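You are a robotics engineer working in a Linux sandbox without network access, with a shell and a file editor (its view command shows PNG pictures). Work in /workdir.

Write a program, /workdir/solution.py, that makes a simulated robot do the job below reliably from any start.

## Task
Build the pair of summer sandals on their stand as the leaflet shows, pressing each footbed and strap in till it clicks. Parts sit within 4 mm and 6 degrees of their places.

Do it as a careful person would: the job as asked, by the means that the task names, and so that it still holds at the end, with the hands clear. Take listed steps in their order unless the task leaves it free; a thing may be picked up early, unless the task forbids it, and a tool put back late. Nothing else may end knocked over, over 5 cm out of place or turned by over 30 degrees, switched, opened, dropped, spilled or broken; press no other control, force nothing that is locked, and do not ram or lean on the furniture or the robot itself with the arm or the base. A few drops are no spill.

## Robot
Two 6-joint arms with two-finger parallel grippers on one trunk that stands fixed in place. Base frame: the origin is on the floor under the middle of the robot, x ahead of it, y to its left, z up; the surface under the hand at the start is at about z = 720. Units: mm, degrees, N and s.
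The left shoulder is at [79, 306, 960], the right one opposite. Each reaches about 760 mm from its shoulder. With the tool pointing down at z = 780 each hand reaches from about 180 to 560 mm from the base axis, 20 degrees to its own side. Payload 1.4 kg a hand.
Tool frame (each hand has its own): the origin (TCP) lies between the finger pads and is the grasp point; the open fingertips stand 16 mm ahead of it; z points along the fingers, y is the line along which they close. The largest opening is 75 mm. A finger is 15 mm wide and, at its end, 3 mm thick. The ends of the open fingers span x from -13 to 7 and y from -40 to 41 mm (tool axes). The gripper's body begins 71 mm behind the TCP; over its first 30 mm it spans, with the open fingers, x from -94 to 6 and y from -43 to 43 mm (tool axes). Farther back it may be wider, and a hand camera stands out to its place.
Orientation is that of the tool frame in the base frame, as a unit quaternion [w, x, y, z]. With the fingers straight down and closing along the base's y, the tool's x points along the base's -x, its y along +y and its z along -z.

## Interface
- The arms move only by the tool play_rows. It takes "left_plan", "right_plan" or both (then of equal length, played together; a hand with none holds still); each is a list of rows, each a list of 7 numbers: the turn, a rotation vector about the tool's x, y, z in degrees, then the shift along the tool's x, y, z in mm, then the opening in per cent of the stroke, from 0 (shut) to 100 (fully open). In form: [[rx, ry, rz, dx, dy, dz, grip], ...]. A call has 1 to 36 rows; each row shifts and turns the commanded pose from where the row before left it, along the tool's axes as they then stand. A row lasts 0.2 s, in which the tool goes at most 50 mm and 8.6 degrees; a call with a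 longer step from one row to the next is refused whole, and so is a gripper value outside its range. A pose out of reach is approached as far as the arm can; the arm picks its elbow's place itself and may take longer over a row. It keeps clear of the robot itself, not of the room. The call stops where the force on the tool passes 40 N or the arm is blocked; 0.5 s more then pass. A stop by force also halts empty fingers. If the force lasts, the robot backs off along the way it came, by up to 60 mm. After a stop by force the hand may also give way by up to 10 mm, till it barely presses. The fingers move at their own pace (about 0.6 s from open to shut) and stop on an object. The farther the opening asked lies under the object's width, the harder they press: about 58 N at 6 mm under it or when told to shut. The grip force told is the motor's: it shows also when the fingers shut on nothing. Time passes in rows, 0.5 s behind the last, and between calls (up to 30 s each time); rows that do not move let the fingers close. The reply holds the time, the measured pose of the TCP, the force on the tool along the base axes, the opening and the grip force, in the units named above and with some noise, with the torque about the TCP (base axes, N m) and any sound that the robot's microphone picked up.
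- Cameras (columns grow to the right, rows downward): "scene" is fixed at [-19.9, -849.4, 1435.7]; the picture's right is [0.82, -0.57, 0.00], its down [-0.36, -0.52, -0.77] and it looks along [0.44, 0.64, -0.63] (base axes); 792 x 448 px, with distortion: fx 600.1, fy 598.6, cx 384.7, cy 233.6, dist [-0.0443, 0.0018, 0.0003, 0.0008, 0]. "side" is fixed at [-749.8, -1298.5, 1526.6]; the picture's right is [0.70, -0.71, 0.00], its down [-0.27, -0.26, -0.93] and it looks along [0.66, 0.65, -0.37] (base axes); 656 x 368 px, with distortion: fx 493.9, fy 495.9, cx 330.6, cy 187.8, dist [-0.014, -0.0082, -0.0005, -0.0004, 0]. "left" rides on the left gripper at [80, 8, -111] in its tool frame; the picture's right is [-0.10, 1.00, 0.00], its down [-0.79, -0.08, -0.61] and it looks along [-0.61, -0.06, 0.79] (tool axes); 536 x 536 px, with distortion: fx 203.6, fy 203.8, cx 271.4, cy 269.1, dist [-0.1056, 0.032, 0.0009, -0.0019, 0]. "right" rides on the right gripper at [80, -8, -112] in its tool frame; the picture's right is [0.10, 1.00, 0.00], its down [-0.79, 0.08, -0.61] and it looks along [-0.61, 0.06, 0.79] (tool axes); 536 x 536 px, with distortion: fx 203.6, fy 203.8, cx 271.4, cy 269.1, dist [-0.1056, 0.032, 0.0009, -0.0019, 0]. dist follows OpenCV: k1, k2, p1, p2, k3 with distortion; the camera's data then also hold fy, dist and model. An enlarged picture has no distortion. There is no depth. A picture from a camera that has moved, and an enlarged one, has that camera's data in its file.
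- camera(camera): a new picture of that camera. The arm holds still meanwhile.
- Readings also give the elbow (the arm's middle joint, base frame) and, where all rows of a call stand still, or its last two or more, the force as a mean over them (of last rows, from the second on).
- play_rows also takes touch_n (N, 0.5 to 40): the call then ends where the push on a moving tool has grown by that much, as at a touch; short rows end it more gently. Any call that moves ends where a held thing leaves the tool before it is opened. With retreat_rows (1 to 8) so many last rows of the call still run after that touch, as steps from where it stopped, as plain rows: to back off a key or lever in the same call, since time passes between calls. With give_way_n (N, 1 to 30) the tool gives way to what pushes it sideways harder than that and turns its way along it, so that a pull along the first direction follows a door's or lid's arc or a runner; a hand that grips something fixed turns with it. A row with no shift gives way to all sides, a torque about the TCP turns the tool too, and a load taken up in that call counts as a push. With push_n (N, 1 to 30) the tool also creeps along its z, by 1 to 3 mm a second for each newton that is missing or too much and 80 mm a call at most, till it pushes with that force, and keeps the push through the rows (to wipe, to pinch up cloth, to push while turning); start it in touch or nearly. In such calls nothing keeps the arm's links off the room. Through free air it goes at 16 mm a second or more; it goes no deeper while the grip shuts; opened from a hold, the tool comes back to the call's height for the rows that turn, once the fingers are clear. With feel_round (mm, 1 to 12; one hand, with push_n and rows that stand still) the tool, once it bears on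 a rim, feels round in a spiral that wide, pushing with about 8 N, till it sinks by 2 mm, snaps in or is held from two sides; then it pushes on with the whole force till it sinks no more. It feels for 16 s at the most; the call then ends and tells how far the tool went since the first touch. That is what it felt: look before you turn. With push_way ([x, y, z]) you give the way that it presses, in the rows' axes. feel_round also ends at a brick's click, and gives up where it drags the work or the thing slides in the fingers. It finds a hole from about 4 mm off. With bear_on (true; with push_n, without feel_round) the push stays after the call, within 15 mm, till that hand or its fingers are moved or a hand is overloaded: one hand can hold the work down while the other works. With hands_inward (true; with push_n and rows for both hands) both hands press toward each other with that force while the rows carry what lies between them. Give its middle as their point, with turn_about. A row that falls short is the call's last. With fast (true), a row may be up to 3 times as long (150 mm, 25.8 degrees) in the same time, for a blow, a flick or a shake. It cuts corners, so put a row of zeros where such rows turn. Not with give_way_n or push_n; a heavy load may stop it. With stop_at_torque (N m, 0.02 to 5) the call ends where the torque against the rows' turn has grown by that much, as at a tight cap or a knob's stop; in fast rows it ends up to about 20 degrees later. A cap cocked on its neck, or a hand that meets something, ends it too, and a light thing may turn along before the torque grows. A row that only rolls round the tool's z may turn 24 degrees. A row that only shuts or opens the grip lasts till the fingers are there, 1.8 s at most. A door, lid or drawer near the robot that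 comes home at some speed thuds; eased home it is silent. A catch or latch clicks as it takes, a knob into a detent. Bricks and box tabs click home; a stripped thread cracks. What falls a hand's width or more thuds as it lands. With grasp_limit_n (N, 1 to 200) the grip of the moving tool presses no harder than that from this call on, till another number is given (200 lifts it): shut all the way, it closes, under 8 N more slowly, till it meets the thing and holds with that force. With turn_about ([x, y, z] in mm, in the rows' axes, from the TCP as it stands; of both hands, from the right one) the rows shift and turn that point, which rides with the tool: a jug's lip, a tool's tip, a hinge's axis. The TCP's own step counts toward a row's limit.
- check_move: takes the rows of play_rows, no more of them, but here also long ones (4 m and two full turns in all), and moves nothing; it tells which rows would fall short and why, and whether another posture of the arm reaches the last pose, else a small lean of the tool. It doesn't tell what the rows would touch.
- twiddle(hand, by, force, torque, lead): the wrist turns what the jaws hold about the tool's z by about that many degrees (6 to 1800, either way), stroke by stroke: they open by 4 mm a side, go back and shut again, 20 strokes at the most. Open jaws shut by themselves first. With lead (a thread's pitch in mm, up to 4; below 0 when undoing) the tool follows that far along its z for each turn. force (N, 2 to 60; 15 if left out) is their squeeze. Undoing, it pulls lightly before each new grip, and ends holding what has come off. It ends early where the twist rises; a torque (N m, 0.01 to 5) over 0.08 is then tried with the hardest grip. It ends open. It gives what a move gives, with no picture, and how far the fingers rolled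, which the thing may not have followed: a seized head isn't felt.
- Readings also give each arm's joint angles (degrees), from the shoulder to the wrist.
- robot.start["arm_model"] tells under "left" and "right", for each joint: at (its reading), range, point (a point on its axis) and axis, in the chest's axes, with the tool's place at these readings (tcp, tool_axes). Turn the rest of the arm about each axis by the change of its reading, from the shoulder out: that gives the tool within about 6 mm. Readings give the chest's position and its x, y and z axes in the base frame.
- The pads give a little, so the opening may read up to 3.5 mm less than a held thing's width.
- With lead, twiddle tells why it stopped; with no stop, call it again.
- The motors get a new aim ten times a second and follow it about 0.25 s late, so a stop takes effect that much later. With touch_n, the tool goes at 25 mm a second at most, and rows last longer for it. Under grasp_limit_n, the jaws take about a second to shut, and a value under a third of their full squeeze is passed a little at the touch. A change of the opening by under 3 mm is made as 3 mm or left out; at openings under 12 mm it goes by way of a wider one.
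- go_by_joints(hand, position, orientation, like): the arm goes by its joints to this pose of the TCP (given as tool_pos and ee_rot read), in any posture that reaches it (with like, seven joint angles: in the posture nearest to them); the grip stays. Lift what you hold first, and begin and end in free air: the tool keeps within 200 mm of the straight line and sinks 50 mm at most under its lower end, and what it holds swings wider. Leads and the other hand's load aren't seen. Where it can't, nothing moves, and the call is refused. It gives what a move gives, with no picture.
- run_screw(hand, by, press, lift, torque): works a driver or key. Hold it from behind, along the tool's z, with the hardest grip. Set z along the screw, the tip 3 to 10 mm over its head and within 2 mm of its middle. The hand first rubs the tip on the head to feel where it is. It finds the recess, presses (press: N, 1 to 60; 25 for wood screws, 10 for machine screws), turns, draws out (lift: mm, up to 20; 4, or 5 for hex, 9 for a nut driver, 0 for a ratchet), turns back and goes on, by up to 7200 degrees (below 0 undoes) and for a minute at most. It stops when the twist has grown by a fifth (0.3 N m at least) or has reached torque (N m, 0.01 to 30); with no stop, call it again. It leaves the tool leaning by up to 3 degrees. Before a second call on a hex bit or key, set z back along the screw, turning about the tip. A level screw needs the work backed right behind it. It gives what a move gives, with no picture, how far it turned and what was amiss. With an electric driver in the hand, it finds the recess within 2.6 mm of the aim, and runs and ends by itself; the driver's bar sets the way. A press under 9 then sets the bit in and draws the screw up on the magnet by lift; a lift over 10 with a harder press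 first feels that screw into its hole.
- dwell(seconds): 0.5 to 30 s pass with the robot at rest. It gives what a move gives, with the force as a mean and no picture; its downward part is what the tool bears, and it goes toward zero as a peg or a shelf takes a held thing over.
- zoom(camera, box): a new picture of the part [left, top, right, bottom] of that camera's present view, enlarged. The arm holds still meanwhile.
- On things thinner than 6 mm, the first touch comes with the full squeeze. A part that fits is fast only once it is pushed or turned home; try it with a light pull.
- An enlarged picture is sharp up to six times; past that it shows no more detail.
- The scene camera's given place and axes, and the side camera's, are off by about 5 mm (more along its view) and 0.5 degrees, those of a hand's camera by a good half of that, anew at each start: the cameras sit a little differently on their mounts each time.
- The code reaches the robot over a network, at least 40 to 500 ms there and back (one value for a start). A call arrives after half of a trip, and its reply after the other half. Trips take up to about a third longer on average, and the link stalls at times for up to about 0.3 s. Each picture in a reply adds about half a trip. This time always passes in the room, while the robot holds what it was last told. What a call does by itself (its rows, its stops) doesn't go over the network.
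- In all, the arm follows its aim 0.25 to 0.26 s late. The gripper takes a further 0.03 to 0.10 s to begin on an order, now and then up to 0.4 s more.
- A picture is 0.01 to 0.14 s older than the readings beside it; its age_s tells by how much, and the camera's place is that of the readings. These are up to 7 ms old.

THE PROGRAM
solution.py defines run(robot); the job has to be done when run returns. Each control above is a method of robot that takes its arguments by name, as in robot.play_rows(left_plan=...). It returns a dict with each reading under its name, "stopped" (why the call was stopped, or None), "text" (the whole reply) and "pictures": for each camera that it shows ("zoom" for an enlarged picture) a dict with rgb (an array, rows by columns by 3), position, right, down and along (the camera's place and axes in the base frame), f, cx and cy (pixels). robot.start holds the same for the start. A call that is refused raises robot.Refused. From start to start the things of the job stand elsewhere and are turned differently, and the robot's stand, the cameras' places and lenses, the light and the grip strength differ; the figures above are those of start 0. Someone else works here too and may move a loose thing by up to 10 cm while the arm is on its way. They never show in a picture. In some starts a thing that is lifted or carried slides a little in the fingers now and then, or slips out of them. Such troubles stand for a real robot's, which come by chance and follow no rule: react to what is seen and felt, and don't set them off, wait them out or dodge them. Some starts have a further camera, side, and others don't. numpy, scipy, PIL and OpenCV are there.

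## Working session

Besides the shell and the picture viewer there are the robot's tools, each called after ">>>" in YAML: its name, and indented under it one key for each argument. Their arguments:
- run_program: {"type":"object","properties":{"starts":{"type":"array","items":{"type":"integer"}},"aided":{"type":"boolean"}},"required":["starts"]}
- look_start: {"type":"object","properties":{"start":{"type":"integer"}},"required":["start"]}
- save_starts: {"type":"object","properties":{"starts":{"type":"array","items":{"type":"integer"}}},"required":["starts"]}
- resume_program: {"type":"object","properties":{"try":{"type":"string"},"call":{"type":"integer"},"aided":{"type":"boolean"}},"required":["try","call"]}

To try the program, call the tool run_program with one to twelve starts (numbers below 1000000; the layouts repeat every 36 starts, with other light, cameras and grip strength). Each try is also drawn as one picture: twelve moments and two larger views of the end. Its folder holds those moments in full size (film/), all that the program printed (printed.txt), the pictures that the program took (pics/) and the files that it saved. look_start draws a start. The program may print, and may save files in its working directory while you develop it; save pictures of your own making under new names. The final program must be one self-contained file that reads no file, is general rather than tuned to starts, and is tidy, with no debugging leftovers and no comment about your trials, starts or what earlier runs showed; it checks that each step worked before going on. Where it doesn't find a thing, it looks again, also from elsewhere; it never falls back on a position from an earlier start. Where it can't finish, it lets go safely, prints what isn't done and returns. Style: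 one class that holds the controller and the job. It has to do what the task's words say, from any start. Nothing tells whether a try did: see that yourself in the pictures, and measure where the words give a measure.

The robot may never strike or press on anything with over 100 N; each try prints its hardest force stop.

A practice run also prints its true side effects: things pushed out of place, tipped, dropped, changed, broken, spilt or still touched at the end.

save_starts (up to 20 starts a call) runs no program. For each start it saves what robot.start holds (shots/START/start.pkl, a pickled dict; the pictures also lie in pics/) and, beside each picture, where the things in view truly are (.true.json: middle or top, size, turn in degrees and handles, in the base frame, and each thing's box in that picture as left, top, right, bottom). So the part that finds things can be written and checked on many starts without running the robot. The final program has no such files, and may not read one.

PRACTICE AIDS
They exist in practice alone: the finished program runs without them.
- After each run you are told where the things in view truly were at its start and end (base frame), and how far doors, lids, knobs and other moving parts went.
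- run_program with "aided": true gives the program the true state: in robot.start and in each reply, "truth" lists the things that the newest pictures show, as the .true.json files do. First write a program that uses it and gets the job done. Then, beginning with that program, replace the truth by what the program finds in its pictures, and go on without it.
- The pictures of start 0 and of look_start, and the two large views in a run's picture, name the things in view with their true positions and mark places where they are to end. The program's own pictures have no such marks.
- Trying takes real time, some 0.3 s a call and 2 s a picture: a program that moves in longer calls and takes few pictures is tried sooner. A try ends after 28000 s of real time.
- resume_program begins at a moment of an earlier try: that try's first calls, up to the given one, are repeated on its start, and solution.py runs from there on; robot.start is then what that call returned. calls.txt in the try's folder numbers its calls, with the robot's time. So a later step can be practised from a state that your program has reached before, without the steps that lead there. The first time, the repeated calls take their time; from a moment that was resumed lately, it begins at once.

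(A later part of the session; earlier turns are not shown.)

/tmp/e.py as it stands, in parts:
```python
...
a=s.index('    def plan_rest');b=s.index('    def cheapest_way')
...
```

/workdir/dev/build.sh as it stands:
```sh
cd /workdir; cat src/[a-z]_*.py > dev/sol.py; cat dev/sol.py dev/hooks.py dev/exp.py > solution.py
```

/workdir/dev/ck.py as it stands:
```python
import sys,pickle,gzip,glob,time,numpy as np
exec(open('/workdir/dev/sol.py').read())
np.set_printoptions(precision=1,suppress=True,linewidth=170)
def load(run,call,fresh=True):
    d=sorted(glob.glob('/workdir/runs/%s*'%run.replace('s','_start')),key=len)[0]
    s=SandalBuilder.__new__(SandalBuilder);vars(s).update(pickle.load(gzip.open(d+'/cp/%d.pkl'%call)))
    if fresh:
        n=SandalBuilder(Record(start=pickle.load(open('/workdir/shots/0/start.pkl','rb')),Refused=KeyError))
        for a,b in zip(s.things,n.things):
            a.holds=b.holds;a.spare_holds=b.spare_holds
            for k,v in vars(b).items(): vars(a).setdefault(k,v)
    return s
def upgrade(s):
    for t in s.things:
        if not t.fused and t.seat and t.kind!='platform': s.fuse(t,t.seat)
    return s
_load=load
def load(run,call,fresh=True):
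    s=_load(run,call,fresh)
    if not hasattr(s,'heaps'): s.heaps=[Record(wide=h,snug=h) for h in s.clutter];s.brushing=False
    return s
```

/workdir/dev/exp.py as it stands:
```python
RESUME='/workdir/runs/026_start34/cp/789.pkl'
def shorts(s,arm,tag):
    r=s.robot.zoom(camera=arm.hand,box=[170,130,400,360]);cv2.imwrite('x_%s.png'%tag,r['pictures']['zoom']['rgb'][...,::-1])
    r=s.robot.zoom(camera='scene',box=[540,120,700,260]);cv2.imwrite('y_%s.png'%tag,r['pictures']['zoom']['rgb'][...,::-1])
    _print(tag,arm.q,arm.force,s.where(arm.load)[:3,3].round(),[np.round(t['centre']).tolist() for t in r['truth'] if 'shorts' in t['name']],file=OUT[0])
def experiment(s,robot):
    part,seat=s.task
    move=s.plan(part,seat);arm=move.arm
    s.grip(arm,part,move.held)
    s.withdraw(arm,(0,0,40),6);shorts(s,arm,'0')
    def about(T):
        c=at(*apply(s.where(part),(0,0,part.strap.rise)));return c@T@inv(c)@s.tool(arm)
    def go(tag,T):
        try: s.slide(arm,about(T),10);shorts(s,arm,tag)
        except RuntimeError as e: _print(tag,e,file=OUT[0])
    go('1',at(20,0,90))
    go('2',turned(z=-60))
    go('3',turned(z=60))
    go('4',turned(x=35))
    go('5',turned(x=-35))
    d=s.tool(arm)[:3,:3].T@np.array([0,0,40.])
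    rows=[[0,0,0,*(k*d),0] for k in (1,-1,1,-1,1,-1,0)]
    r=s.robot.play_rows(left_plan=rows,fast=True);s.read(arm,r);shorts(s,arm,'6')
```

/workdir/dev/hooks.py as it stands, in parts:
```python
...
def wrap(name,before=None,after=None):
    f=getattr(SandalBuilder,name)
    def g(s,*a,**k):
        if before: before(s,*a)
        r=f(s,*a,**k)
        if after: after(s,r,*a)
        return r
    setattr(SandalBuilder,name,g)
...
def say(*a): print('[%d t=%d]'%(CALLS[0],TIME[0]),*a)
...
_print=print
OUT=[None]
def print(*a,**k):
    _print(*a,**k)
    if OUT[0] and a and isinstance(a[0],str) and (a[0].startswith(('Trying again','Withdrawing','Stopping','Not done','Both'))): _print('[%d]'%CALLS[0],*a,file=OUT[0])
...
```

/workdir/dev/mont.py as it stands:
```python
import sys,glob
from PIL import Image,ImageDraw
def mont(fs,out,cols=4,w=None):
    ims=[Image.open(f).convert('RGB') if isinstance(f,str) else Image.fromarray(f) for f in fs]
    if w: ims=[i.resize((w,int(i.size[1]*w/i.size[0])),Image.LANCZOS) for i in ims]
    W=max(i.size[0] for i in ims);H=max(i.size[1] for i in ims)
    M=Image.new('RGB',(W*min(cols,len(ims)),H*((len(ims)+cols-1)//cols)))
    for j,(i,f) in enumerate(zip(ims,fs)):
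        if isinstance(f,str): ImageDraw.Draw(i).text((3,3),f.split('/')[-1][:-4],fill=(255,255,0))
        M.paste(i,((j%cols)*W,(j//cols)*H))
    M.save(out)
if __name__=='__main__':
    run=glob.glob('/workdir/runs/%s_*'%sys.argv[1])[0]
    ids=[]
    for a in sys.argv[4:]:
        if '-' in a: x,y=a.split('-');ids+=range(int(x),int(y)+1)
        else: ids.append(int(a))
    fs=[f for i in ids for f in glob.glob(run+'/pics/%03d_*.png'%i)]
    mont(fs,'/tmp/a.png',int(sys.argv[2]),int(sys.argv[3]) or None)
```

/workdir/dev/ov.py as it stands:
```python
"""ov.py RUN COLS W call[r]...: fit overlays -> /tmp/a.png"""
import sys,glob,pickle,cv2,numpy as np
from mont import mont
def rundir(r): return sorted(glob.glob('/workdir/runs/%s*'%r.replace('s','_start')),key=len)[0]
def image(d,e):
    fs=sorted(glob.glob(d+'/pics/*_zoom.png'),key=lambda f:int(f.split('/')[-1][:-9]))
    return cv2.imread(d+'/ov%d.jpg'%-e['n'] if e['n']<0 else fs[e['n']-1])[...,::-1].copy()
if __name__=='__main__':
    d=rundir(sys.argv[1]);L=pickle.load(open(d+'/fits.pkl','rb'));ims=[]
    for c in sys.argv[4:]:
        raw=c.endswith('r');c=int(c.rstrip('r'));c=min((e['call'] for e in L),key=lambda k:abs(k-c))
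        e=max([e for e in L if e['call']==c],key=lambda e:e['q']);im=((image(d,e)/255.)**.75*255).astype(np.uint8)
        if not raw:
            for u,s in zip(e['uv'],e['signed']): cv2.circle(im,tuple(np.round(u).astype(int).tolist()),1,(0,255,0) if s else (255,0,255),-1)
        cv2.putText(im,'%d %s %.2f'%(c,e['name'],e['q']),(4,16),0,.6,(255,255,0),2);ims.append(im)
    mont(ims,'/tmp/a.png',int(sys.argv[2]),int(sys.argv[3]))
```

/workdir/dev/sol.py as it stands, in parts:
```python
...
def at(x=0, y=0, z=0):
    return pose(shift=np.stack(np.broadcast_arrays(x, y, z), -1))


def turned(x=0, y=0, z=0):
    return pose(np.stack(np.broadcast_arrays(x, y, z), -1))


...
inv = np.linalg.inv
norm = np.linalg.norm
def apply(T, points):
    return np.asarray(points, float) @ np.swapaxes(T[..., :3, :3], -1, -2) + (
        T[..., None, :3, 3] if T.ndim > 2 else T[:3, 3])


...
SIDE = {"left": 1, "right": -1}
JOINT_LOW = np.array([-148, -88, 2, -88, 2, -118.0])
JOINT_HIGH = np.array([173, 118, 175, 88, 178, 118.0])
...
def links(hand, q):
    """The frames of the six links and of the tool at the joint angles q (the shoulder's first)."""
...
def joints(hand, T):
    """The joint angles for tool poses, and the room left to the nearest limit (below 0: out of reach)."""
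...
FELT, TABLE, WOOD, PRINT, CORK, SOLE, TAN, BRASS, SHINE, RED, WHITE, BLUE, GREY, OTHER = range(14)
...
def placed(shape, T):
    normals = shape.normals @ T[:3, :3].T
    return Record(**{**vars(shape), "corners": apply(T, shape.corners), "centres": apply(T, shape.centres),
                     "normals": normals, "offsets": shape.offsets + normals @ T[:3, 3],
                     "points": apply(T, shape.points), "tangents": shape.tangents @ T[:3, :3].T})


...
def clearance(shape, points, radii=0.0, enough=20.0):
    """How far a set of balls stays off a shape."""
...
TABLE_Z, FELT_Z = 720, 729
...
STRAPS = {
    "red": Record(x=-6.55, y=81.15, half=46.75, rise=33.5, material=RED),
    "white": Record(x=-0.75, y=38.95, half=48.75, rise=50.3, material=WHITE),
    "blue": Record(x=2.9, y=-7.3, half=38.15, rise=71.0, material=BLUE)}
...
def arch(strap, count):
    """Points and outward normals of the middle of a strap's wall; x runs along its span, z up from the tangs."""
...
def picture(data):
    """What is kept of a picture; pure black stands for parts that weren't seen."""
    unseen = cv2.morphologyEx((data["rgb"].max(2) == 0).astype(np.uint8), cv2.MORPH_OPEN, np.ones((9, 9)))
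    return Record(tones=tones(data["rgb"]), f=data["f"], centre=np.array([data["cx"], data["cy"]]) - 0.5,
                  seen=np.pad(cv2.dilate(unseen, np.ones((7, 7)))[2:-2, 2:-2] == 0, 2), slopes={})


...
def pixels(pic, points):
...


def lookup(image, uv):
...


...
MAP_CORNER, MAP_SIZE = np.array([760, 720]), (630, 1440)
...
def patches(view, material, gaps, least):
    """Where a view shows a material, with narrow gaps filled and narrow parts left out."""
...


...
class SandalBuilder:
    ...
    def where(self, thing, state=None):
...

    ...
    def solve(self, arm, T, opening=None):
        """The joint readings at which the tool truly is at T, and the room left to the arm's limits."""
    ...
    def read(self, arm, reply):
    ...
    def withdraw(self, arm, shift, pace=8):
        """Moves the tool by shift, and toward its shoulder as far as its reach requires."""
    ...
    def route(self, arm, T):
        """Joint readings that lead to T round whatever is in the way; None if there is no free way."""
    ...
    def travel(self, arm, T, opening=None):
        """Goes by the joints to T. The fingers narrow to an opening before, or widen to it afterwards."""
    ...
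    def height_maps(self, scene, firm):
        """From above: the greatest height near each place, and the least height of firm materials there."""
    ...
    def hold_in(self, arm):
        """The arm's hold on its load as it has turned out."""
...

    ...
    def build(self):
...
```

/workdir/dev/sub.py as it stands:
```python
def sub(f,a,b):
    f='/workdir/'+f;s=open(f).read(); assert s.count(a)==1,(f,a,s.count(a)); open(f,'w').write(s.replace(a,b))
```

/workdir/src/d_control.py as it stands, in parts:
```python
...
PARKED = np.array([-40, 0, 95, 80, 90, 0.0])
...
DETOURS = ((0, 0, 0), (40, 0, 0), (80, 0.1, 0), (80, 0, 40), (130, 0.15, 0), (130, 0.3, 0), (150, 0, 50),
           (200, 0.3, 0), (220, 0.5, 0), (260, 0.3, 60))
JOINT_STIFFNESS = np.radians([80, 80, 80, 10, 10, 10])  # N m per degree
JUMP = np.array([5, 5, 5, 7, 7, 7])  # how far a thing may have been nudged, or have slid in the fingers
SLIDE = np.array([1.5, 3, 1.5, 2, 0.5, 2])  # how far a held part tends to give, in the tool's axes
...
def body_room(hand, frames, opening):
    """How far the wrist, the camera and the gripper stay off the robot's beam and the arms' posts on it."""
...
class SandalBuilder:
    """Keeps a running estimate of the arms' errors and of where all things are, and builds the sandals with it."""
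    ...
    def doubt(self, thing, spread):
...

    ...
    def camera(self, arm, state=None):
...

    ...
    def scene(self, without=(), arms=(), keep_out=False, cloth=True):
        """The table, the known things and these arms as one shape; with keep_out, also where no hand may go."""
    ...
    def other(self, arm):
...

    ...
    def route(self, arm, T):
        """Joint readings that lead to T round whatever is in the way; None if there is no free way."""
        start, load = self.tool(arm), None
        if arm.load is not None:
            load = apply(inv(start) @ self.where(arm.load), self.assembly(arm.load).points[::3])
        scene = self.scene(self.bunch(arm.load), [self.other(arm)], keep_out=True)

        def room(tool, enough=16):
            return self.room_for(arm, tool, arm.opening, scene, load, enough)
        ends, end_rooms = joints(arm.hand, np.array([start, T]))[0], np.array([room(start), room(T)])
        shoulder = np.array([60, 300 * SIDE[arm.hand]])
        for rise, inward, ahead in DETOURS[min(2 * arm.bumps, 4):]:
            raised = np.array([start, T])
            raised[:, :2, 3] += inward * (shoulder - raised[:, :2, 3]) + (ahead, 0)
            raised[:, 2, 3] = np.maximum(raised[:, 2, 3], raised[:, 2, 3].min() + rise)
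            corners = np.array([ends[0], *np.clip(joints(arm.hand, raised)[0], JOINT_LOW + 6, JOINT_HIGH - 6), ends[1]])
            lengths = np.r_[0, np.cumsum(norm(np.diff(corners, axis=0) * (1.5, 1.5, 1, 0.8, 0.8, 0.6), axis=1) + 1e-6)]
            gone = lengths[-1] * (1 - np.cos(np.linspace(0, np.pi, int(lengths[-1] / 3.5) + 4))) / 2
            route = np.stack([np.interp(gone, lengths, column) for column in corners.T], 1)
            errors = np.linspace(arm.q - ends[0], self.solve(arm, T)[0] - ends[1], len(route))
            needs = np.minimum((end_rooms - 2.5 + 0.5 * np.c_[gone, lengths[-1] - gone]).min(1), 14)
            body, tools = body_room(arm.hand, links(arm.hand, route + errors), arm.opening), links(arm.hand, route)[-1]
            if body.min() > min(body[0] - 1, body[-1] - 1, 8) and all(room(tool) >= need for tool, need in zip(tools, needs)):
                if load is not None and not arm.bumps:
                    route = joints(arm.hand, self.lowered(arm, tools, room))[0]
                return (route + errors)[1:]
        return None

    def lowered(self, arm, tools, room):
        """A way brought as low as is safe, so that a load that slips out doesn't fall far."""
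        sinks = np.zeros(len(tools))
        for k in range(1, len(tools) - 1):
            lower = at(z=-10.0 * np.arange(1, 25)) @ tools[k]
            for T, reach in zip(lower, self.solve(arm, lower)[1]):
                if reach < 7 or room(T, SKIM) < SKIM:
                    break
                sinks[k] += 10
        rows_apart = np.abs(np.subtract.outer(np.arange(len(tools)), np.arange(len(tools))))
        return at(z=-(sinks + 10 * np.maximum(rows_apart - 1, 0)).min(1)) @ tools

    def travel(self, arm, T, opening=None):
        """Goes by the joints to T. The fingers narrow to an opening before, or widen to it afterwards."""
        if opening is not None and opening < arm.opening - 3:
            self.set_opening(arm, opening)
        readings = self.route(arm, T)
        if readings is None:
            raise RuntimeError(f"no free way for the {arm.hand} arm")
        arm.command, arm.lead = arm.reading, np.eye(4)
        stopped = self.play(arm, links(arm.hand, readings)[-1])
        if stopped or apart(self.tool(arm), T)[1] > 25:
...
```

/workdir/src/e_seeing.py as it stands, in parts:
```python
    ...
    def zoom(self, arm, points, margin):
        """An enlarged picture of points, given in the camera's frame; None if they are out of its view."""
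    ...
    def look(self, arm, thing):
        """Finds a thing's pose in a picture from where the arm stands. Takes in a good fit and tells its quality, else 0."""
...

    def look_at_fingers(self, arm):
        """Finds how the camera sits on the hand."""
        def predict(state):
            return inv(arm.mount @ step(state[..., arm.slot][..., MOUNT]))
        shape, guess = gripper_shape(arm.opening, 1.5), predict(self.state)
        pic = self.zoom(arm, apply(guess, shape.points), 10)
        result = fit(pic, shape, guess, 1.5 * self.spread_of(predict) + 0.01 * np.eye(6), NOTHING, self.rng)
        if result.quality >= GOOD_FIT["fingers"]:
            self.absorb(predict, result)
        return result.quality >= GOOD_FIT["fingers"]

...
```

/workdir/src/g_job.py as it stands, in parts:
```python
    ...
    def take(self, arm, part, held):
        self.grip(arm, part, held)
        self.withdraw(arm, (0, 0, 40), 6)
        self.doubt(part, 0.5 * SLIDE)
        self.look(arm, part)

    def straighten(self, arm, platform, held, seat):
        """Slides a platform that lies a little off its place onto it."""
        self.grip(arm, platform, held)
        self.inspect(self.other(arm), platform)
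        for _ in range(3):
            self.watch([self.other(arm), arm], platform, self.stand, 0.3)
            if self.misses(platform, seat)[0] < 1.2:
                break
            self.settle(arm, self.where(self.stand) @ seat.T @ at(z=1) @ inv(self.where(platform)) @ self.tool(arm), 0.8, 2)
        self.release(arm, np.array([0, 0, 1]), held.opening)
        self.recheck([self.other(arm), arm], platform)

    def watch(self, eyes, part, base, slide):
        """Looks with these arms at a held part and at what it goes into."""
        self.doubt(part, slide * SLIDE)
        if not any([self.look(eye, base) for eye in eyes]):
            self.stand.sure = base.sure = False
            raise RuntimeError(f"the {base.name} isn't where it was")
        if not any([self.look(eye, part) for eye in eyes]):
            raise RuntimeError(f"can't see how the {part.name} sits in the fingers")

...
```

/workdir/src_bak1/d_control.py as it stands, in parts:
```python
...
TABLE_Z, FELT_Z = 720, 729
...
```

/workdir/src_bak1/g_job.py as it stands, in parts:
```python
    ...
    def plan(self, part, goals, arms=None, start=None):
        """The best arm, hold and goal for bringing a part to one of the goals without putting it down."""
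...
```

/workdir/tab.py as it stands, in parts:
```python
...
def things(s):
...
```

```bash
cd /workdir/dev; python3 -c "
from mont import mont
d='/workdir/runs/031_start34/'
mont([d+'x_%d.png'%k for k in (1,2,4,6)]+[d+'y_%d.png'%k for k in (1,2,4,6)],'/tmp/a.png',4,330)"
```

```text
(no output)
```

View /tmp/a.png

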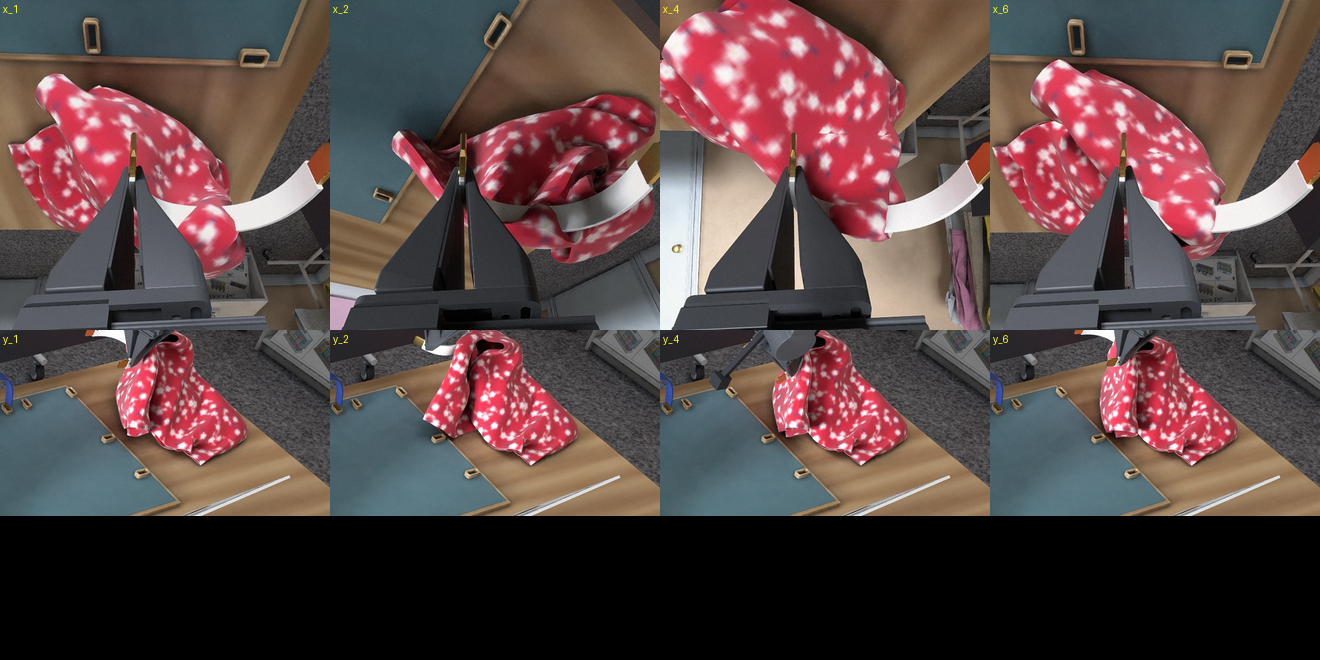

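```bash
cd /workdir; python3 - <<'E'
s=open('dev/exp.py').read()
s=s[:s.index('    def about')]+'''    place=np.r_[apply(s.where(part),(0,0,part.strap.rise))[:2]*0.6+0.4*s.heaps[0].wide.centres.mean(0)[:2],TABLE_Z+210]
    held=s.hold_in(arm);free=-np.sign(held.T[0,3])
    for k,slope in enumerate((90,55,20)):
        yaws,leans=np.array(list(product(range(0,360,10),range(-40,41,10)))).T
        tools=at(*place)@turned(z=yaws)@turned(x=leans)@turned(y=free*slope)@at(z=-part.strap.rise)@held.T
        q,room=s.solve(arm,tools);cost=norm(q-arm.q,axis=1)+3*abs(leans)+1e4*(room<8)
        for j in np.argsort(cost)[:20]:
            if cost[j]<1e4 and s.route(arm,tools[j]) is not None:
                s.travel(arm,tools[j]);_print(yaws[j],leans[j],file=OUT[0]);break
        shorts(s,arm,'%d'%(k+1))
    s.withdraw(arm,(0,0,50));shorts(s,arm,'4')
'''
s=s.replace('[540,120,700,260]','[520,60,740,260]')
open('dev/exp.py','w').write(s)
E
sh dev/build.sh; cd dev; python3 - <<'E'
from ck import *
for d in sorted(glob.glob('/workdir/runs/02[2-6]_start*')):
    c=sorted(int(f.split('/')[-1][:-4]) for f in glob.glob(d+'/cp/*.pkl'))
    if not c: continue
    try: s=load(d.split('/')[-1].replace('_start','s'),c[0],False)
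    except Exception as e: continue
    r=[(round(clearance(h.wide,placed(t.shape,s.where(t)).points,enough=40)),round(clearance(h.snug,placed(t.shape,s.where(t)).points,enough=40)),t.name) for h in s.heaps for t in s.things[2:]]
    if r and min(r)[0]<25: print(d[14:],min(r))
E
```

```text
022_start22 (10, 10, 'white strap')
022_start25 (15, 15, 'red strap')
022_start9 (11, 11, 'red strap')
023_start20 (16, 16, 'red strap')
023_start22 (17, 17, 'white strap')
023_start25 (15, 15, 'red strap')
023_start4 (-3, -3, 'red strap')
023_start6 (24, 24, 'red strap')
024_start16 (2, 2, 'white strap')
024_start19 (22, 22, 'white strap')
024_start21 (-5, -5, 'red strap')
024_start26 (24, 24, 'white strap')
024_start27 (6, 6, 'red strap')
025_start22 (11, 11, 'white strap')
025_start23 (21, 21, 'red strap')
025_start27 (3, 3, 'red strap')
026_start21 (10, 22, 'red strap')
026_start24 (15, 28, 'white strap')
026_start25 (20, 27, 'red strap')
026_start34 (13, 26, 'white strap')
026_start35 (14, 38, 'red strap')
```

>>> resume_program:
  try: "026_start34"
  call: 789
  aided: true

```text
start 34: the program ran to its end; ended at 1562 s after 25 calls; force stops 0; side effects: sa left white is still touched; picture: runs/032_start34/film.png
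truly, at the start (base frame, mm): sandal stand middle [360.0, -100.0, 740.0], turned -90.0 degrees; left cork platform middle [390.0, 110.0, 741.0], turned -90.0 degrees; right cork platform middle [390.0, -311.0, 741.0], turned -90.0 degrees; left footbed middle [390.0, -437.0, 735.0], turned -90.0 degrees; red toe strap middle [339.0, -599.0, 730.0], turned -60.0 degrees; white middle strap middle [255.0, 350.0, 738.0], turned -180.0 degrees; blue instep strap middle [220.0, -355.0, 773.0], turned -90.0 degrees; right footbed middle [386.0, 241.0, 735.0], turned 89.0 degrees; red toe strap middle [400.0, 318.0, 755.0], turned 0.0 degrees; white middle strap middle [475.0, -586.0, 730.0], turned 15.0 degrees; blue instep strap middle [220.0, 155.0, 773.0], turned -90.0 degrees; floral shorts middle [309.0, 468.0, 753.0], its own corners (two of the hem, then the upper outer ends) [[299.0, 423.0, 721.0], [428.0, 432.0, 721.0], [428.0, 536.0, 726.0], [279.0, 562.0, 722.0]], the middle of its top edge [385.0, 489.0, 721.0], 18% lying open; teal felt board middle [355.0, -100.0, 728.0], turned -90.0 degrees
truly, at the end (base frame, mm): sandal stand middle [360.0, -100.0, 740.0], turned -90.0 degrees; left cork platform middle [361.0, -38.0, 755.0], turned -90.0 degrees; right cork platform middle [359.0, -164.0, 755.0], turned -91.0 degrees; left footbed middle [361.0, -39.0, 769.0], turned -90.0 degrees; red toe strap middle [440.0, -161.0, 775.0], turned 90.0 degrees; white middle strap middle [286.0, 406.0, 957.0], turned 162.0 degrees; blue instep strap middle [220.0, -355.0, 773.0], turned -90.0 degrees; right footbed middle [359.0, -163.0, 769.0], turned -90.0 degrees; red toe strap middle [442.0, -43.0, 775.0], turned -91.0 degrees; white middle strap middle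 [400.0, -37.0, 783.0], turned 89.0 degrees; blue instep strap middle [220.0, 155.0, 773.0], turned -90.0 degrees; floral shorts middle [297.0, 462.0, 749.0], its own corners (two of the hem, then the upper outer ends) [[315.0, 407.0, 721.0], [432.0, 433.0, 721.0], [429.0, 537.0, 726.0], [271.0, 555.0, 722.0]], the middle of its top edge [384.0, 487.0, 722.0], 20% lying open
0 [-13.2  11.8 139.6  27.5 101.2  86.2] [ 0.5 -0.5 -1.3] [248. 331. 777.] [[309.0, 470.0, 755.0]]
110 30
1 [-19.5 -56.4 161.6  18.1 105.4  99.8] [-1.1  1.1 -3.7] [289. 370. 920.] [[313.0, 468.0, 781.0]]
130 30
2 [  7.5 -40.4 161.9   7.4 145.   93.4] [-1.2  1.4 -1.5] [297. 381. 910.] [[315.0, 467.0, 781.0]]
150 30
3 [ 15.  -12.8 151.6  19.5 162.1  95.8] [-0.7  1.8 -1.3] [282. 393. 891.] [[311.0, 466.0, 771.0]]
4 [ 14.9 -19.3 142.6  35.3 162.7  96.6] [ 0.4 -0.9  0.1] [283. 394. 945.] [[297.0, 462.0, 749.0]]
```

```bash
cd /workdir/dev; python3 -c "
from mont import mont
d='/workdir/runs/032_start34/'
mont([d+'x_%d.png'%k for k in (1,2,3,4)]+[d+'y_%d.png'%k for k in (1,2,3,4)],'/tmp/a.png',4,330)"
```

```text
(no output)
```

View /tmp/a.png

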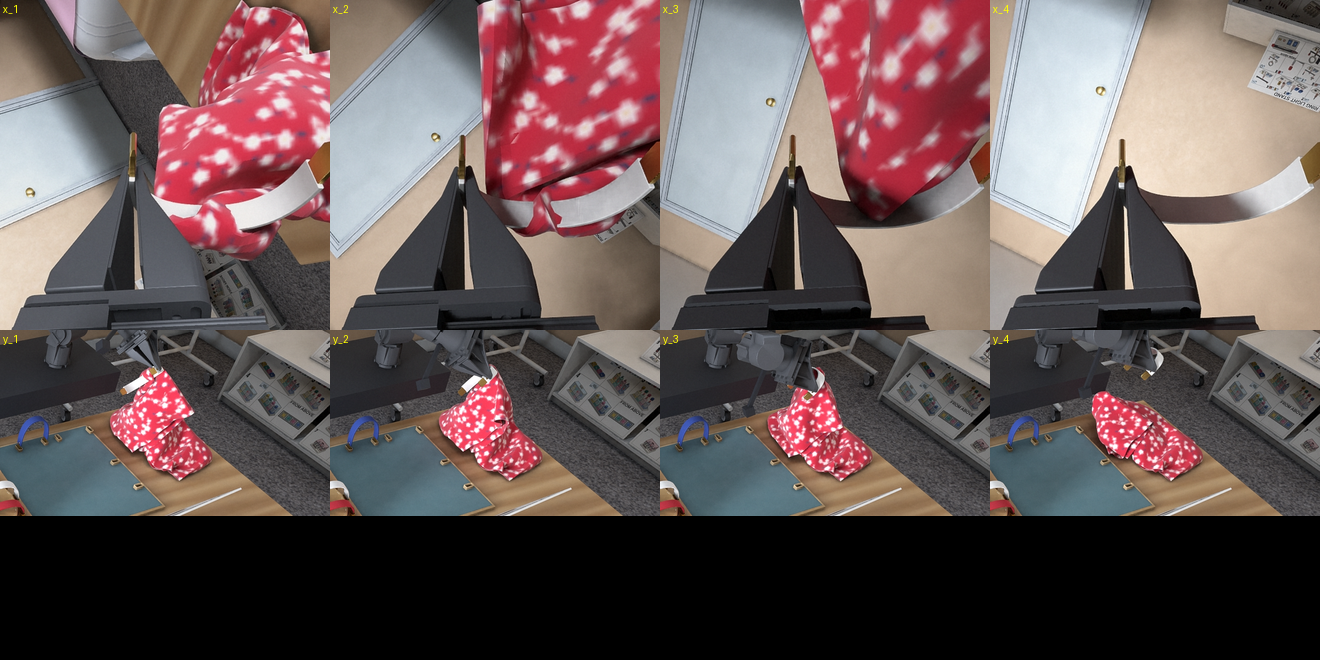

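```bash
cd /workdir; python3 - <<'E'
import sys
sys.path.insert(0,'/workdir/dev')
from sub import sub
s=open('src/d_control.py').read()
a=s.index("        ends, end_rooms = joints(");b=s.index("    def lowered(")
new='''        ends, end_rooms = joints(arm.hand, np.array([start, T]))[0], np.array([room(start), room(T)])
        ways = [self.detour(arm, start, T, *detour) for detour in DETOURS[min(2 * arm.bumps, 4):]]
        if load is not None and not arm.bumps:
            ways += [way for way in (self.detour(arm, start, T, *detour) for detour in LOAD_DETOURS) if way.reach > 6]
            ways = [ways[k] for k in np.argsort(self.drop_risks(ways, load, scene))]
        for way in ways:
            errors = np.linspace(arm.q - ends[0], self.solve(arm, T)[0] - ends[1], len(way.q))
            needs = np.minimum((end_rooms - 2.5 + 0.5 * np.c_[way.gone, way.gone[-1] - way.gone]).min(1), 14)
            body = body_room(arm.hand, links(arm.hand, way.q + errors), arm.opening)
            if body.min() > min(body[0] - 1, body[-1] - 1, 8) and all(
                    room(tool) >= need for tool, need in zip(way.tools, needs)):
                if load is not None and not arm.bumps:
                    way.q = joints(arm.hand, self.lowered(arm, way.tools, room))[0]
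                return (way.q + errors)[1:]
        return None

    def detour(self, arm, start, end, rise, inward, ahead):
        """A way by the joints between two tool poses, through two poses that are moved aside from them."""
        moved = np.array([start, end])
        moved[:, :2, 3] += inward * ((60, 300 * SIDE[arm.hand]) - moved[:, :2, 3]) + (ahead, 0)
        moved[:, 2, 3] = np.maximum(moved[:, 2, 3], moved[:, 2, 3].min() + rise)
        corners, reach = joints(arm.hand, np.array([start, *moved, end]))
        corners[1:3] = np.clip(corners[1:3], JOINT_LOW + 6, JOINT_HIGH - 6)
        lengths = np.r_[0, np.cumsum(norm(np.diff(corners, axis=0) * (1.5, 1.5, 1, 0.8, 0.8, 0.6), axis=1) + 1e-6)]
        gone = lengths[-1] * (1 - np.cos(np.linspace(0, np.pi, int(lengths[-1] / 3.5) + 4))) / 2
        q = np.stack([np.interp(gone, lengths, column) for column in corners.T], 1)
        return Record(q=q, tools=links(arm.hand, q)[-1], gone=gone, reach=reach[1:3].min())

    def drop_risks(self, ways, load, scene):
        """For each way, how long it keeps a load over tall things or toward the board's long edges."""
        heights = cv2.dilate(np.clip(self.height_maps(scene, ())[0] - FELT_Z, 0, 150), np.ones((31, 31)))
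        board, risks = self.where(self.board), []
        for way in ways:
            places = apply(way.tools, load)[..., :2]
            beneath = lookup(heights, (MAP_CORNER - places)[..., ::-1]).max(1)
            aside = np.abs((places.mean(1) - board[:2, 3]) @ board[:2, 1])
            risks.append((20 + beneath + 2 * np.maximum(aside - 90, 0)).sum())
        return risks

'''
open('src/d_control.py','w').write(s[:a]+new+s[b:])
sub('src/d_control.py','''           (200, 0.3, 0), (220, 0.5, 0), (260, 0.3, 60))
''','''           (200, 0.3, 0), (220, 0.5, 0), (260, 0.3, 60))
LOAD_DETOURS = tuple(product((20, 60, 110), (0, 0.15, 0.3), (-40, 0, 40, 80, 120)))
''')
sub('src/e_seeing.py','''    def look_at_fingers(self, arm):''','''    def is_draped(self, arm):
        """Whether cloth hides some of the wall of the strap in a hand."""
        part = arm.load
        wall = apply(inv(self.camera(arm)) @ self.where(part), arch(part.strap, 40)[0])
        pic = self.zoom(arm, wall, 10) if part.material != RED else None
        return pic is not None and lookup(patches(pic, RED, 25, 9) & pic.seen, pixels(pic, wall)).sum() > 2

    def look_at_fingers(self, arm):''')
sub('src/g_job.py','''        self.doubt(part, 0.5 * SLIDE)
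        self.look(arm, part)

''','''        self.doubt(part, 0.5 * SLIDE)
        self.look(arm, part)
        points = apply(self.where(part), part.shape.points)
        for heap in self.heaps if part.strap else ():
            if clearance(heap.wide, points - (0, 0, 40), enough=30) < 30 and self.is_draped(arm):
                self.shed_cloth(arm, (points.mean(0) + 2 * heap.wide.centres.mean(0))[:2] / 3)

    def shed_cloth(self, arm, place):
        """Hangs a strap over a place with its free leg downward, ever higher, till the cloth on it has slid off."""
        held = at(z=-arm.load.strap.rise) @ self.hold_in(arm).T
        yaws, leans = np.array(list(product(range(0, 360, 10), range(-30, 31, 10)))).T
        for slope, height in ((55, 200), (20, 210), (20, 260), (0, 280), (45, 300), (10, 320)):
            attitudes = turned(z=yaws) @ turned(x=leans) @ turned(y=-slope * np.sign(held[0, 3]))
            tools = at(*place, TABLE_Z + height) @ attitudes @ held
            q, room = self.solve(arm, tools)
            order = [k for k in np.argsort(norm(q - arm.q, axis=1) + 3 * np.abs(leans)) if room[k] > 8]
            tool = next((tools[k] for k in order[:20] if self.route(arm, tools[k]) is not None), None)
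            if tool is not None:
                self.travel(arm, tool)
                if height > 250 and not self.is_draped(arm):
                    return

''')
E
sh dev/build.sh; cat > dev/rt.py <<'E'
"""rt.py RUN: risks of old and new load routes; picture of both"""
from ck import *
import cv2
ims=[];tot=[]
for d in sorted(glob.glob('/workdir/runs/%s_start*'%sys.argv[1]))[:int(sys.argv[2])]:
    run=d.split('/')[-1].replace('_start','s')
    for c in sorted(int(f.split('/')[-1][:-4]) for f in glob.glob(d+'/cp/*.pkl')):
        s=load(run,c,False);arm=next((a for a in s.arms if a.load is not None),None)
        if arm is None or not hasattr(s,'task'): continue
        part,seat=s.task
        if part is not arm.load: continue
        m=s.plan(part,seat)
        if not m: continue
        o=s.other(arm);o.q=PARKED.copy()
        T=at(z=m.goal.rise+20)@m.goal.T@inv(s.where(part))@s.tool(arm)
        L=apply(inv(s.tool(arm))@s.where(part),part.shape.points[::3]);scene=s.scene([part],[o],keep_out=True);R=[]
        for old in (1,0):
            if old: keep=LOAD_DETOURS;LOAD_DETOURS=();s.drop_risks=lambda w,*a:range(len(w))
            else: LOAD_DETOURS=keep;del s.drop_risks
            t=time.time();r=s.route(arm,T);t=time.time()-t
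            if r is None: R.append((0,0,0,t));continue
            tools=links(arm.hand,r)[-1];P=apply(tools,L)
            R.append((SandalBuilder.drop_risks(s,[Record(tools=tools)],L,scene)[0],len(r),P[...,2].min(1).max()-FELT_Z,t))
        tot.append(R)
        if R[0][0]-R[1][0]>500 or R[1][2]>R[0][2]+30: print(run,c,part.name,np.array(R).ravel())
print(np.mean(tot,0),len(tot))
E
cd dev; time python3 rt.py 026 4
```

```text
026s13 276 right footbed [4647.2   44.    85.4    0.2 2332.2   49.    94.     0.3]
026s13 342 left footbed [3261.2   33.    83.1    0.2 1500.5   33.    64.     0.2]
026s13 554 white strap [10480.2    80.    123.2     0.7  7162.9    67.    128.1     1.1]
026s13 671 white strap [11128.7    74.    121.5     0.8  7442.4    97.    146.      1.5]
026s13 800 blue strap [3558.2   43.    81.6    0.3 3050.4   45.    89.5    0.4]
026s18 276 left footbed [3191.    33.    60.1    0.2 1673.6   39.    60.1    0.2]
026s18 336 right footbed [5386.5   37.    86.3    0.2 3298.2   48.    65.7    0.3]
026s18 465 red strap [2264.4   35.    84.1    0.3 1757.8   36.    90.2    0.3]
026s18 551 white strap [5307.3   74.    94.4    0.7 3377.4   69.   100.2    1. ]
026s18 609 white strap [7204.3   70.   104.1    0.8 6003.4   64.    96.3    1.1]
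026s21 238 right footbed [5886.4   51.    85.3    0.3 3842.7   57.    93.3    0.4]
026s21 485 left footbed [3298.6   32.    81.     0.2 1589.3   36.    86.5    0.3]
026s21 675 white strap [7301.2  103.   134.4    1.3 5611.6   96.   125.9    1.6]
026s24 248 right footbed [4152.5   37.    66.6    0.2 1901.3   45.    67.4    0.3]
026s24 291 right footbed [3738.4   29.    83.1    0.2 3174.3   34.    66.2    0.2]
026s24 352 left footbed [3877.5   37.    86.7    0.3 2754.9   38.    65.9    0.2]
026s24 413 red strap [7577.    84.    94.3    0.8 4784.4   73.    91.4    0.6]
026s24 477 red strap [2434.5   38.    81.7    0.3 1722.7   40.    91.1    0.4]
026s24 658 white strap [12290.9    71.    117.9     0.7  9666.5   104.    176.1     1.2]
[[3559.8   41.9   82.7    0.3]
 [2792.6   42.7   82.4    0.4]] 49
real	2m0.394s
user	2m0.130s
sys	0m0.492s
```

```bash
cd /workdir; python3 - <<'E'
s=open('src/d_control.py').read()
a=s.index("        ends, end_rooms = joints(");b=s.index("    def detour(")
s=s[:a]+'''
        def readings(q):
            return q + np.linspace(arm.q - q[0], goal - q[-1], len(q))

        def is_free(way):
            needs = np.minimum((end_rooms - 2.5 + 0.5 * np.c_[way.gone, way.gone[-1] - way.gone]).min(1), 14)
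            body = body_room(arm.hand, links(arm.hand, readings(way.q)), arm.opening)
            return (body.min() > min(body[0] - 1, body[-1] - 1, 8)
                    and all(room(tool) >= need for tool, need in zip(way.tools, needs)))
        goal, end_rooms = self.solve(arm, T)[0], np.array([room(start), room(T)])
        ways = [self.detour(arm, start, T, *detour) for detour in DETOURS[min(2 * arm.bumps, 4):]]
        if load is None or arm.bumps:
            return next((readings(way.q)[1:] for way in ways if is_free(way)), None)
        ways += [way for way in (self.detour(arm, start, T, *detour) for detour in LOAD_DETOURS) if way.reach > 6]
        risks, options = self.drop_risks(ways, load, scene), []
        for k in islice((k for k in np.argsort(risks) if is_free(ways[k])), 4):
            tools = self.lowered(arm, ways[k].tools, room)
            options.append((risks[k] + (apply(tools, load)[..., 2].min(1) - FELT_Z).sum(), k, tools))
        return readings(joints(arm.hand, min(options)[2])[0])[1:] if options else None

'''+s[b:]
open('src/d_control.py','w').write(s)
E
sh dev/build.sh; cd dev; python3 - <<'E'
s=open('rt.py').read()
s=s.replace("s.drop_risks=lambda w,*a:range(len(w))","s.drop_risks=lambda w,*a:1e6*np.arange(len(w))").replace("R[0][0]-R[1][0]>500 or ","").replace("+30:","+15:")
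open('rt.py','w').write(s)
E
time python3 rt.py 026 4; python3 - <<'E'
from ck import *
from ov import *
for run in ('026s34','026s24','026s25','026s35','026s21'):
    d=rundir(run);L=pickle.load(open(d+'/fits.pkl','rb'));out=[];seen=set()
    for e in L:
        if e['held'] and e['name'][2:] in('white strap','blue strap') and e['name'][0]=='l' and e['call'] not in seen and e['call']<850:
            seen.add(e['call'])
            pic=picture(dict(rgb=image(d,e),**e['cam']));wall=apply(e['Z'],arch(STRAPS[e['name'][2:].split()[0]],40)[0])
            out.append((e['call'],int(lookup(patches(pic,RED,25,9)&pic.seen,pixels(pic,wall)).sum())))
    print(run,out)
E
```

```text
026s13 671 white strap [11128.7    74.    121.5     4.1  7442.4    97.    146.      4.6]
026s21 546 red strap [3294.1   71.    97.8    4.  2889.6   68.   115.9    2.3]
026s21 867 blue strap [3336.4   42.    81.1    1.9 2922.6   44.    96.9    1.5]
[[3559.8   41.9   82.7    1.8]
 [2890.4   41.3   79.1    1.5]] 49
026s34 [(720, 0), (722, 0), (742, 0), (745, 0), (752, 0), (758, 0), (763, 0), (800, 6), (824, 6), (826, 9)]
026s24 [(606, 0), (610, 0), (618, 0), (623, 0), (658, 0), (661, 0), (668, 0), (677, 0), (684, 0), (726, 0), (730, 0), (738, 0), (743, 0), (777, 0), (779, 0), (787, 0), (794, 0), (800, 0)]
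026s25 [(508, 0), (512, 0), (519, 0), (525, 0), (538, 0), (585, 0), (589, 0), (598, 0), (607, 0), (643, 0), (645, 0), (653, 0), (660, 0), (665, 0), (709, 0), (713, 0), (720, 0), (727, 0), (736, 0), (743, 0)]
026s35 [(746, 0), (750, 0), (757, 0), (764, 0), (770, 0), (820, 0), (824, 0), (832, 0), (838, 0)]
026s21 [(683, 0), (687, 0), (694, 0), (700, 0), (745, 0), (748, 0), (755, 0), (764, 0), (774, 0), (817, 0), (821, 0), (828, 0), (833, 0)]
real	3m58.826s
user	4m6.096s
sys	0m0.364s
```

```bash
cd /workdir; cat > dev/exp.py <<'E'
RESUME='/workdir/runs/026_start34/cp/789.pkl'
DROP_RATE[0]=0
wrap('is_draped',None,lambda s,r,arm:say('DRAPED',r,s.where(arm.load)[:3,3],arm.q.round()))
def experiment(s,robot): s.build()
E
sh dev/build.sh
```

```text
(no output)
```

>>> resume_program:
  try: "026_start34"
  call: 789
  aided: true

```text
start 34: the program ran to its end; ended at 1503 s after 0 calls; force stops 0; side effects: none; picture: runs/033_start34/film.png
truly, at the start (base frame, mm): sandal stand middle [360.0, -100.0, 740.0], turned -90.0 degrees; left cork platform middle [390.0, 110.0, 741.0], turned -90.0 degrees; right cork platform middle [390.0, -311.0, 741.0], turned -90.0 degrees; left footbed middle [390.0, -437.0, 735.0], turned -90.0 degrees; red toe strap middle [339.0, -599.0, 730.0], turned -60.0 degrees; white middle strap middle [255.0, 350.0, 738.0], turned -180.0 degrees; blue instep strap middle [220.0, -355.0, 773.0], turned -90.0 degrees; right footbed middle [386.0, 241.0, 735.0], turned 89.0 degrees; red toe strap middle [400.0, 318.0, 755.0], turned 0.0 degrees; white middle strap middle [475.0, -586.0, 730.0], turned 15.0 degrees; blue instep strap middle [220.0, 155.0, 773.0], turned -90.0 degrees; floral shorts middle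 [309.0, 468.0, 753.0], its own corners (two of the hem, then the upper outer ends) [[299.0, 423.0, 721.0], [428.0, 432.0, 721.0], [428.0, 536.0, 726.0], [279.0, 562.0, 722.0]], the middle of its top edge [385.0, 489.0, 721.0], 18% lying open; teal felt board middle [355.0, -100.0, 728.0], turned -90.0 degrees
truly, at the end (base frame, mm): sandal stand middle [360.0, -100.0, 740.0], turned -90.0 degrees; left cork platform middle [361.0, -38.0, 755.0], turned -90.0 degrees; right cork platform middle [359.0, -164.0, 755.0], turned -91.0 degrees; left footbed middle [361.0, -39.0, 769.0], turned -90.0 degrees; red toe strap middle [440.0, -161.0, 775.0], turned 90.0 degrees; white middle strap middle [255.0, 350.0, 738.0], turned -180.0 degrees; blue instep strap middle [220.0, -355.0, 773.0], turned -90.0 degrees; right footbed middle [359.0, -163.0, 769.0], turned -90.0 degrees; red toe strap middle [441.0, -43.0, 775.0], turned -91.0 degrees; white middle strap middle [400.0, -37.0, 783.0], turned 89.0 degrees; blue instep strap middle [220.0, 155.0, 773.0], turned -90.0 degrees; teal felt board middle [355.0, -100.0, 728.0], turned -90.0 degrees; leaflet middle [657.0, 27.0, 853.0], turned -85.0 degrees; floral shorts middle [309.0, 468.0, 753.0], its own corners (two of the hem, then the upper outer ends) [[299.0, 423.0, 721.0], [428.0, 432.0, 721.0], [428.0, 536.0, 726.0], [279.0, 562.0, 722.0]], the middle of its top edge [385.0, 489.0, 721.0], 18% lying open

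               ~~~~~~^^^^^^
  File "solution.py", line 1930, in _cp
    with gzip.open('cp/%d.pkl'%CALLS[0],'wb',1) as f: pickle.dump({k:v for k,v in vars(s).items() if k not in('robot','troubles')},f)
                                                      ~~~~~~~~~~~^^^^^^^^^^^^^^^^^^^^^^^^^^^^^^^^^^^^^^^^^^^^^^^^^^^^^^^^^^^^^^^^^^^^
AttributeError: Can't get local object 'run.<locals>.<lambda>'
```

```bash
cd /workdir; sed -i "s/if k not in('robot','troubles')/if k not in('robot','troubles','survey')/" dev/hooks.py; grep -c "'survey')" dev/hooks.py; sh dev/build.sh
```

```text
1
```

>>> resume_program:
  try: "026_start34"
  call: 789
  aided: true

```text
start 34: the program ran to its end; ended at 2014 s after 274 calls; force stops 0; side effects: floral shorts was pushed out of place; picture: runs/034_start34/film.png
truly, at the start (base frame, mm): sandal stand middle [360.0, -100.0, 740.0], turned -90.0 degrees; left cork platform middle [390.0, 110.0, 741.0], turned -90.0 degrees; right cork platform middle [390.0, -311.0, 741.0], turned -90.0 degrees; left footbed middle [390.0, -437.0, 735.0], turned -90.0 degrees; red toe strap middle [339.0, -599.0, 730.0], turned -60.0 degrees; white middle strap middle [255.0, 350.0, 738.0], turned -180.0 degrees; blue instep strap middle [220.0, -355.0, 773.0], turned -90.0 degrees; right footbed middle [386.0, 241.0, 735.0], turned 89.0 degrees; red toe strap middle [400.0, 318.0, 755.0], turned 0.0 degrees; white middle strap middle [475.0, -586.0, 730.0], turned 15.0 degrees; blue instep strap middle [220.0, 155.0, 773.0], turned -90.0 degrees; floral shorts middle [309.0, 468.0, 753.0], its own corners (two of the hem, then the upper outer ends) [[299.0, 423.0, 721.0], [428.0, 432.0, 721.0], [428.0, 536.0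, 726.0], [279.0, 562.0, 722.0]], the middle of its top edge [385.0, 489.0, 721.0], 18% lying open; teal felt board middle [355.0, -100.0, 728.0], turned -90.0 degrees
truly, at the end (base frame, mm): sandal stand middle [360.0, -100.0, 740.0], turned -90.0 degrees; left cork platform middle [361.0, -38.0, 755.0], turned -91.0 degrees; right cork platform middle [359.0, -164.0, 755.0], turned -91.0 degrees; left footbed middle [361.0, -39.0, 769.0], turned -90.0 degrees; red toe strap middle [440.0, -161.0, 775.0], turned 90.0 degrees; white middle strap middle [398.0, -166.0, 783.0], turned 89.0 degrees; blue instep strap middle [352.0, -169.0, 793.0], turned -91.0 degrees; right footbed middle [359.0, -163.0, 769.0], turned -90.0 degrees; red toe strap middle [442.0, -43.0, 775.0], turned -91.0 degrees; white middle strap middle [400.0, -37.0, 783.0], turned 89.0 degrees; blue instep strap middle [354.0, -32.0, 793.0], turned -90.0 degrees; floral shorts middle [358.0, 355.0, 748.0], its own corners (two of the hem, then the upper outer ends) [[328.0, 371.0, 721.0], [459.0, 380.0, 721.0], [428.0, 489.0, 724.0], [228.0, 449.0, 726.0]], the middle of its top edge [377.0, 438.0, 722.0], 26% lying open
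[848] Trying again: the white strap can't be put down as it is held
[972] Trying again: the blue strap slipped out of the fingers
[1063] Both sandals are built.
```

```bash
cd /workdir; sed -n 1,62p runs/034_start34/log.txt | grep -v "off truth" | cut -c1-170; cd dev; python3 - <<'E'
import pickle,numpy as np
L=pickle.load(open('/workdir/runs/034_start34/fits.pkl','rb'));last=None
for e in L:
    c=[np.array(t['centre']) for t in e['truth'] if 'shorts' in t['name']]
    if c and (last is None or np.linalg.norm(c[0]-last)>3): last=c[0];print(e['call'],last)
E
```

```text
[789 t=0] CHECKPOINT
[789 t=0] CHECKPOINT
[789 t=0] TAKE left white strap at [248.4 331.4 739.1] w 2.6 toolz [ -0.   2. -10.] cost 4.0 q [-14.  20. 142.  17. 101.  86.]
   [793] fit l:white strap q=0.83 n=150 d= [-0.4  0.1 -0.  -1.6  0.6  0.3]
   settle 1.0 after 1
   settle 0.8 after 1
   [800] fit l:white strap q=0.81 n=133 d= [ 1.7 -0.9  0.8 -0.3  1.2  1.3]
[801 t=1542] DRAPED True [249.2 332.2 778.9] [-13.  12. 140.  27. 101.  86.]
[805 t=1560] DRAPED False [304.2 416.5 933.2] [ 12. -15. 161. -30. 169.  55.]
[805 t=1560] CHECKPOINT
[805 t=1560] PUT left white strap REST [422.6 216.3 737.9] opening 3.4 toolz [  2.   2. -10.] cost 0.1 q [ 15.  45.  96.  32. 105.  76.]
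   [808] fit l:white strap q=0.66 n=153 d= [ 5.   1.2 -0.1  0.   0.9  0.6]
   [808] fit l:white strap q=0.66 n=152 d= [ 5.   1.4 -0.   0.1  0.8  0.7]
   settle 0.6 after 3
   settle 2.9B4 after 4
   settle 2.4 after 1
   [824] fit l:white strap q=0.80 n=167 d= [0.3 2.8 2.2 3.9 3.5 9.4]
[824 t=1596] CHECKPOINT
[824 t=1596] TAKE left white strap at [424.8 223.3 740.7] w 2.6 toolz [ 1. -8. -6.] cost 6.6 q [ -8.  51.  95.  34.  36. -88.]
   [827] fit l:white strap q=0.71 n=139 d= [ 0.3  1.   0.1  0.8 -0.5  2.3]
   settle 0.8 after 2
   settle 1.3 after 1
   settle 3.6 after 1
   [836] fit l:white strap q=0.24 n=46 d= [ 1.4  0.1  1.3  0.1 -0.2  0.2]
   [836] fit l:white strap q=0.32 n=42 d= [ 8.4  0.3  5.  -1.8  4.7 -6.1]
[836 t=1619] CHECKPOINT
[836 t=1619] PUT left white strap right opening 5.0 toolz [ 6. -6. -6.] cost 0.5 q [  65.   52.   98.  -24.  105. -107.]
   [840] fit l:white strap q=0.90 n=51 d= [ 3.9 -2.6 -2.8  1.7  0.7  4.8]
   [841] fit l:stand q=0.87 n=38 d= [ 0.1  0.1  0.1 -1.5  1.2  0.2]
   [843] fit r:stand q=1.00 n=38 d= [ 0.   0.1  0.  -0.8 -0.   0.5]
   [844] fit r:white strap q=0.82 n=89 d= [ 0.  -0.   0.1  0.8  0.3  0.8]
   [845] fit l:right platform q=0.74 n=209 d= [-0.   0.   0.1  0.5 -0.1 -0.1]
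   [846] fit r:right platform q=0.64 n=158 d= [-0.   0.  -0.1  0.   0.   0.1]
   [846] fit r:right platform q=0.67 n=158 d= [-4.   0.8  1.  -0.9  1.7 -2.1]
   [847] fit l:white strap q=0.90 n=53 d= [ 0.2  0.1 -0.  -0.   0.  -0.1]
   [848] fit r:white strap q=0.81 n=90 d= [-0.1 -0.   0.  -0.  -0.1  0.2]
Trying again: the white strap can't be put down as it is held
[848 t=1649] BACK OFF
[850 t=1654] CHECKPOINT
[850 t=1654] PUT left white strap right opening 5.0 toolz [ 6. -6. -5.] cost 2.2 q [  66.   54.   98.  -30.  110. -107.]
   [853] fit l:white strap q=0.90 n=53 d= [ 0.1  0.3 -0.1 -0.1 -0.1 -0.2]
   [854] fit l:stand q=0.81 n=42 d= [-0.1 -0.  -0.3  0.6 -1.3 -0.6]
   [856] fit r:stand q=0.98 n=60 d= [-0.   0.1  0.2 -1.4 -0.1 -0.4]
   [857] fit r:white strap q=0.96 n=85 d= [ 0.   0.2  0.  -0.7 -0.  -0.2]
   [858] fit l:right platform q=0.72 n=199 d= [-0.   0.  -0.1  0.5 -0.2  0.1]
793 [309. 468. 753.]
808 [360. 423. 749.]
891 [358. 355. 748.]
```

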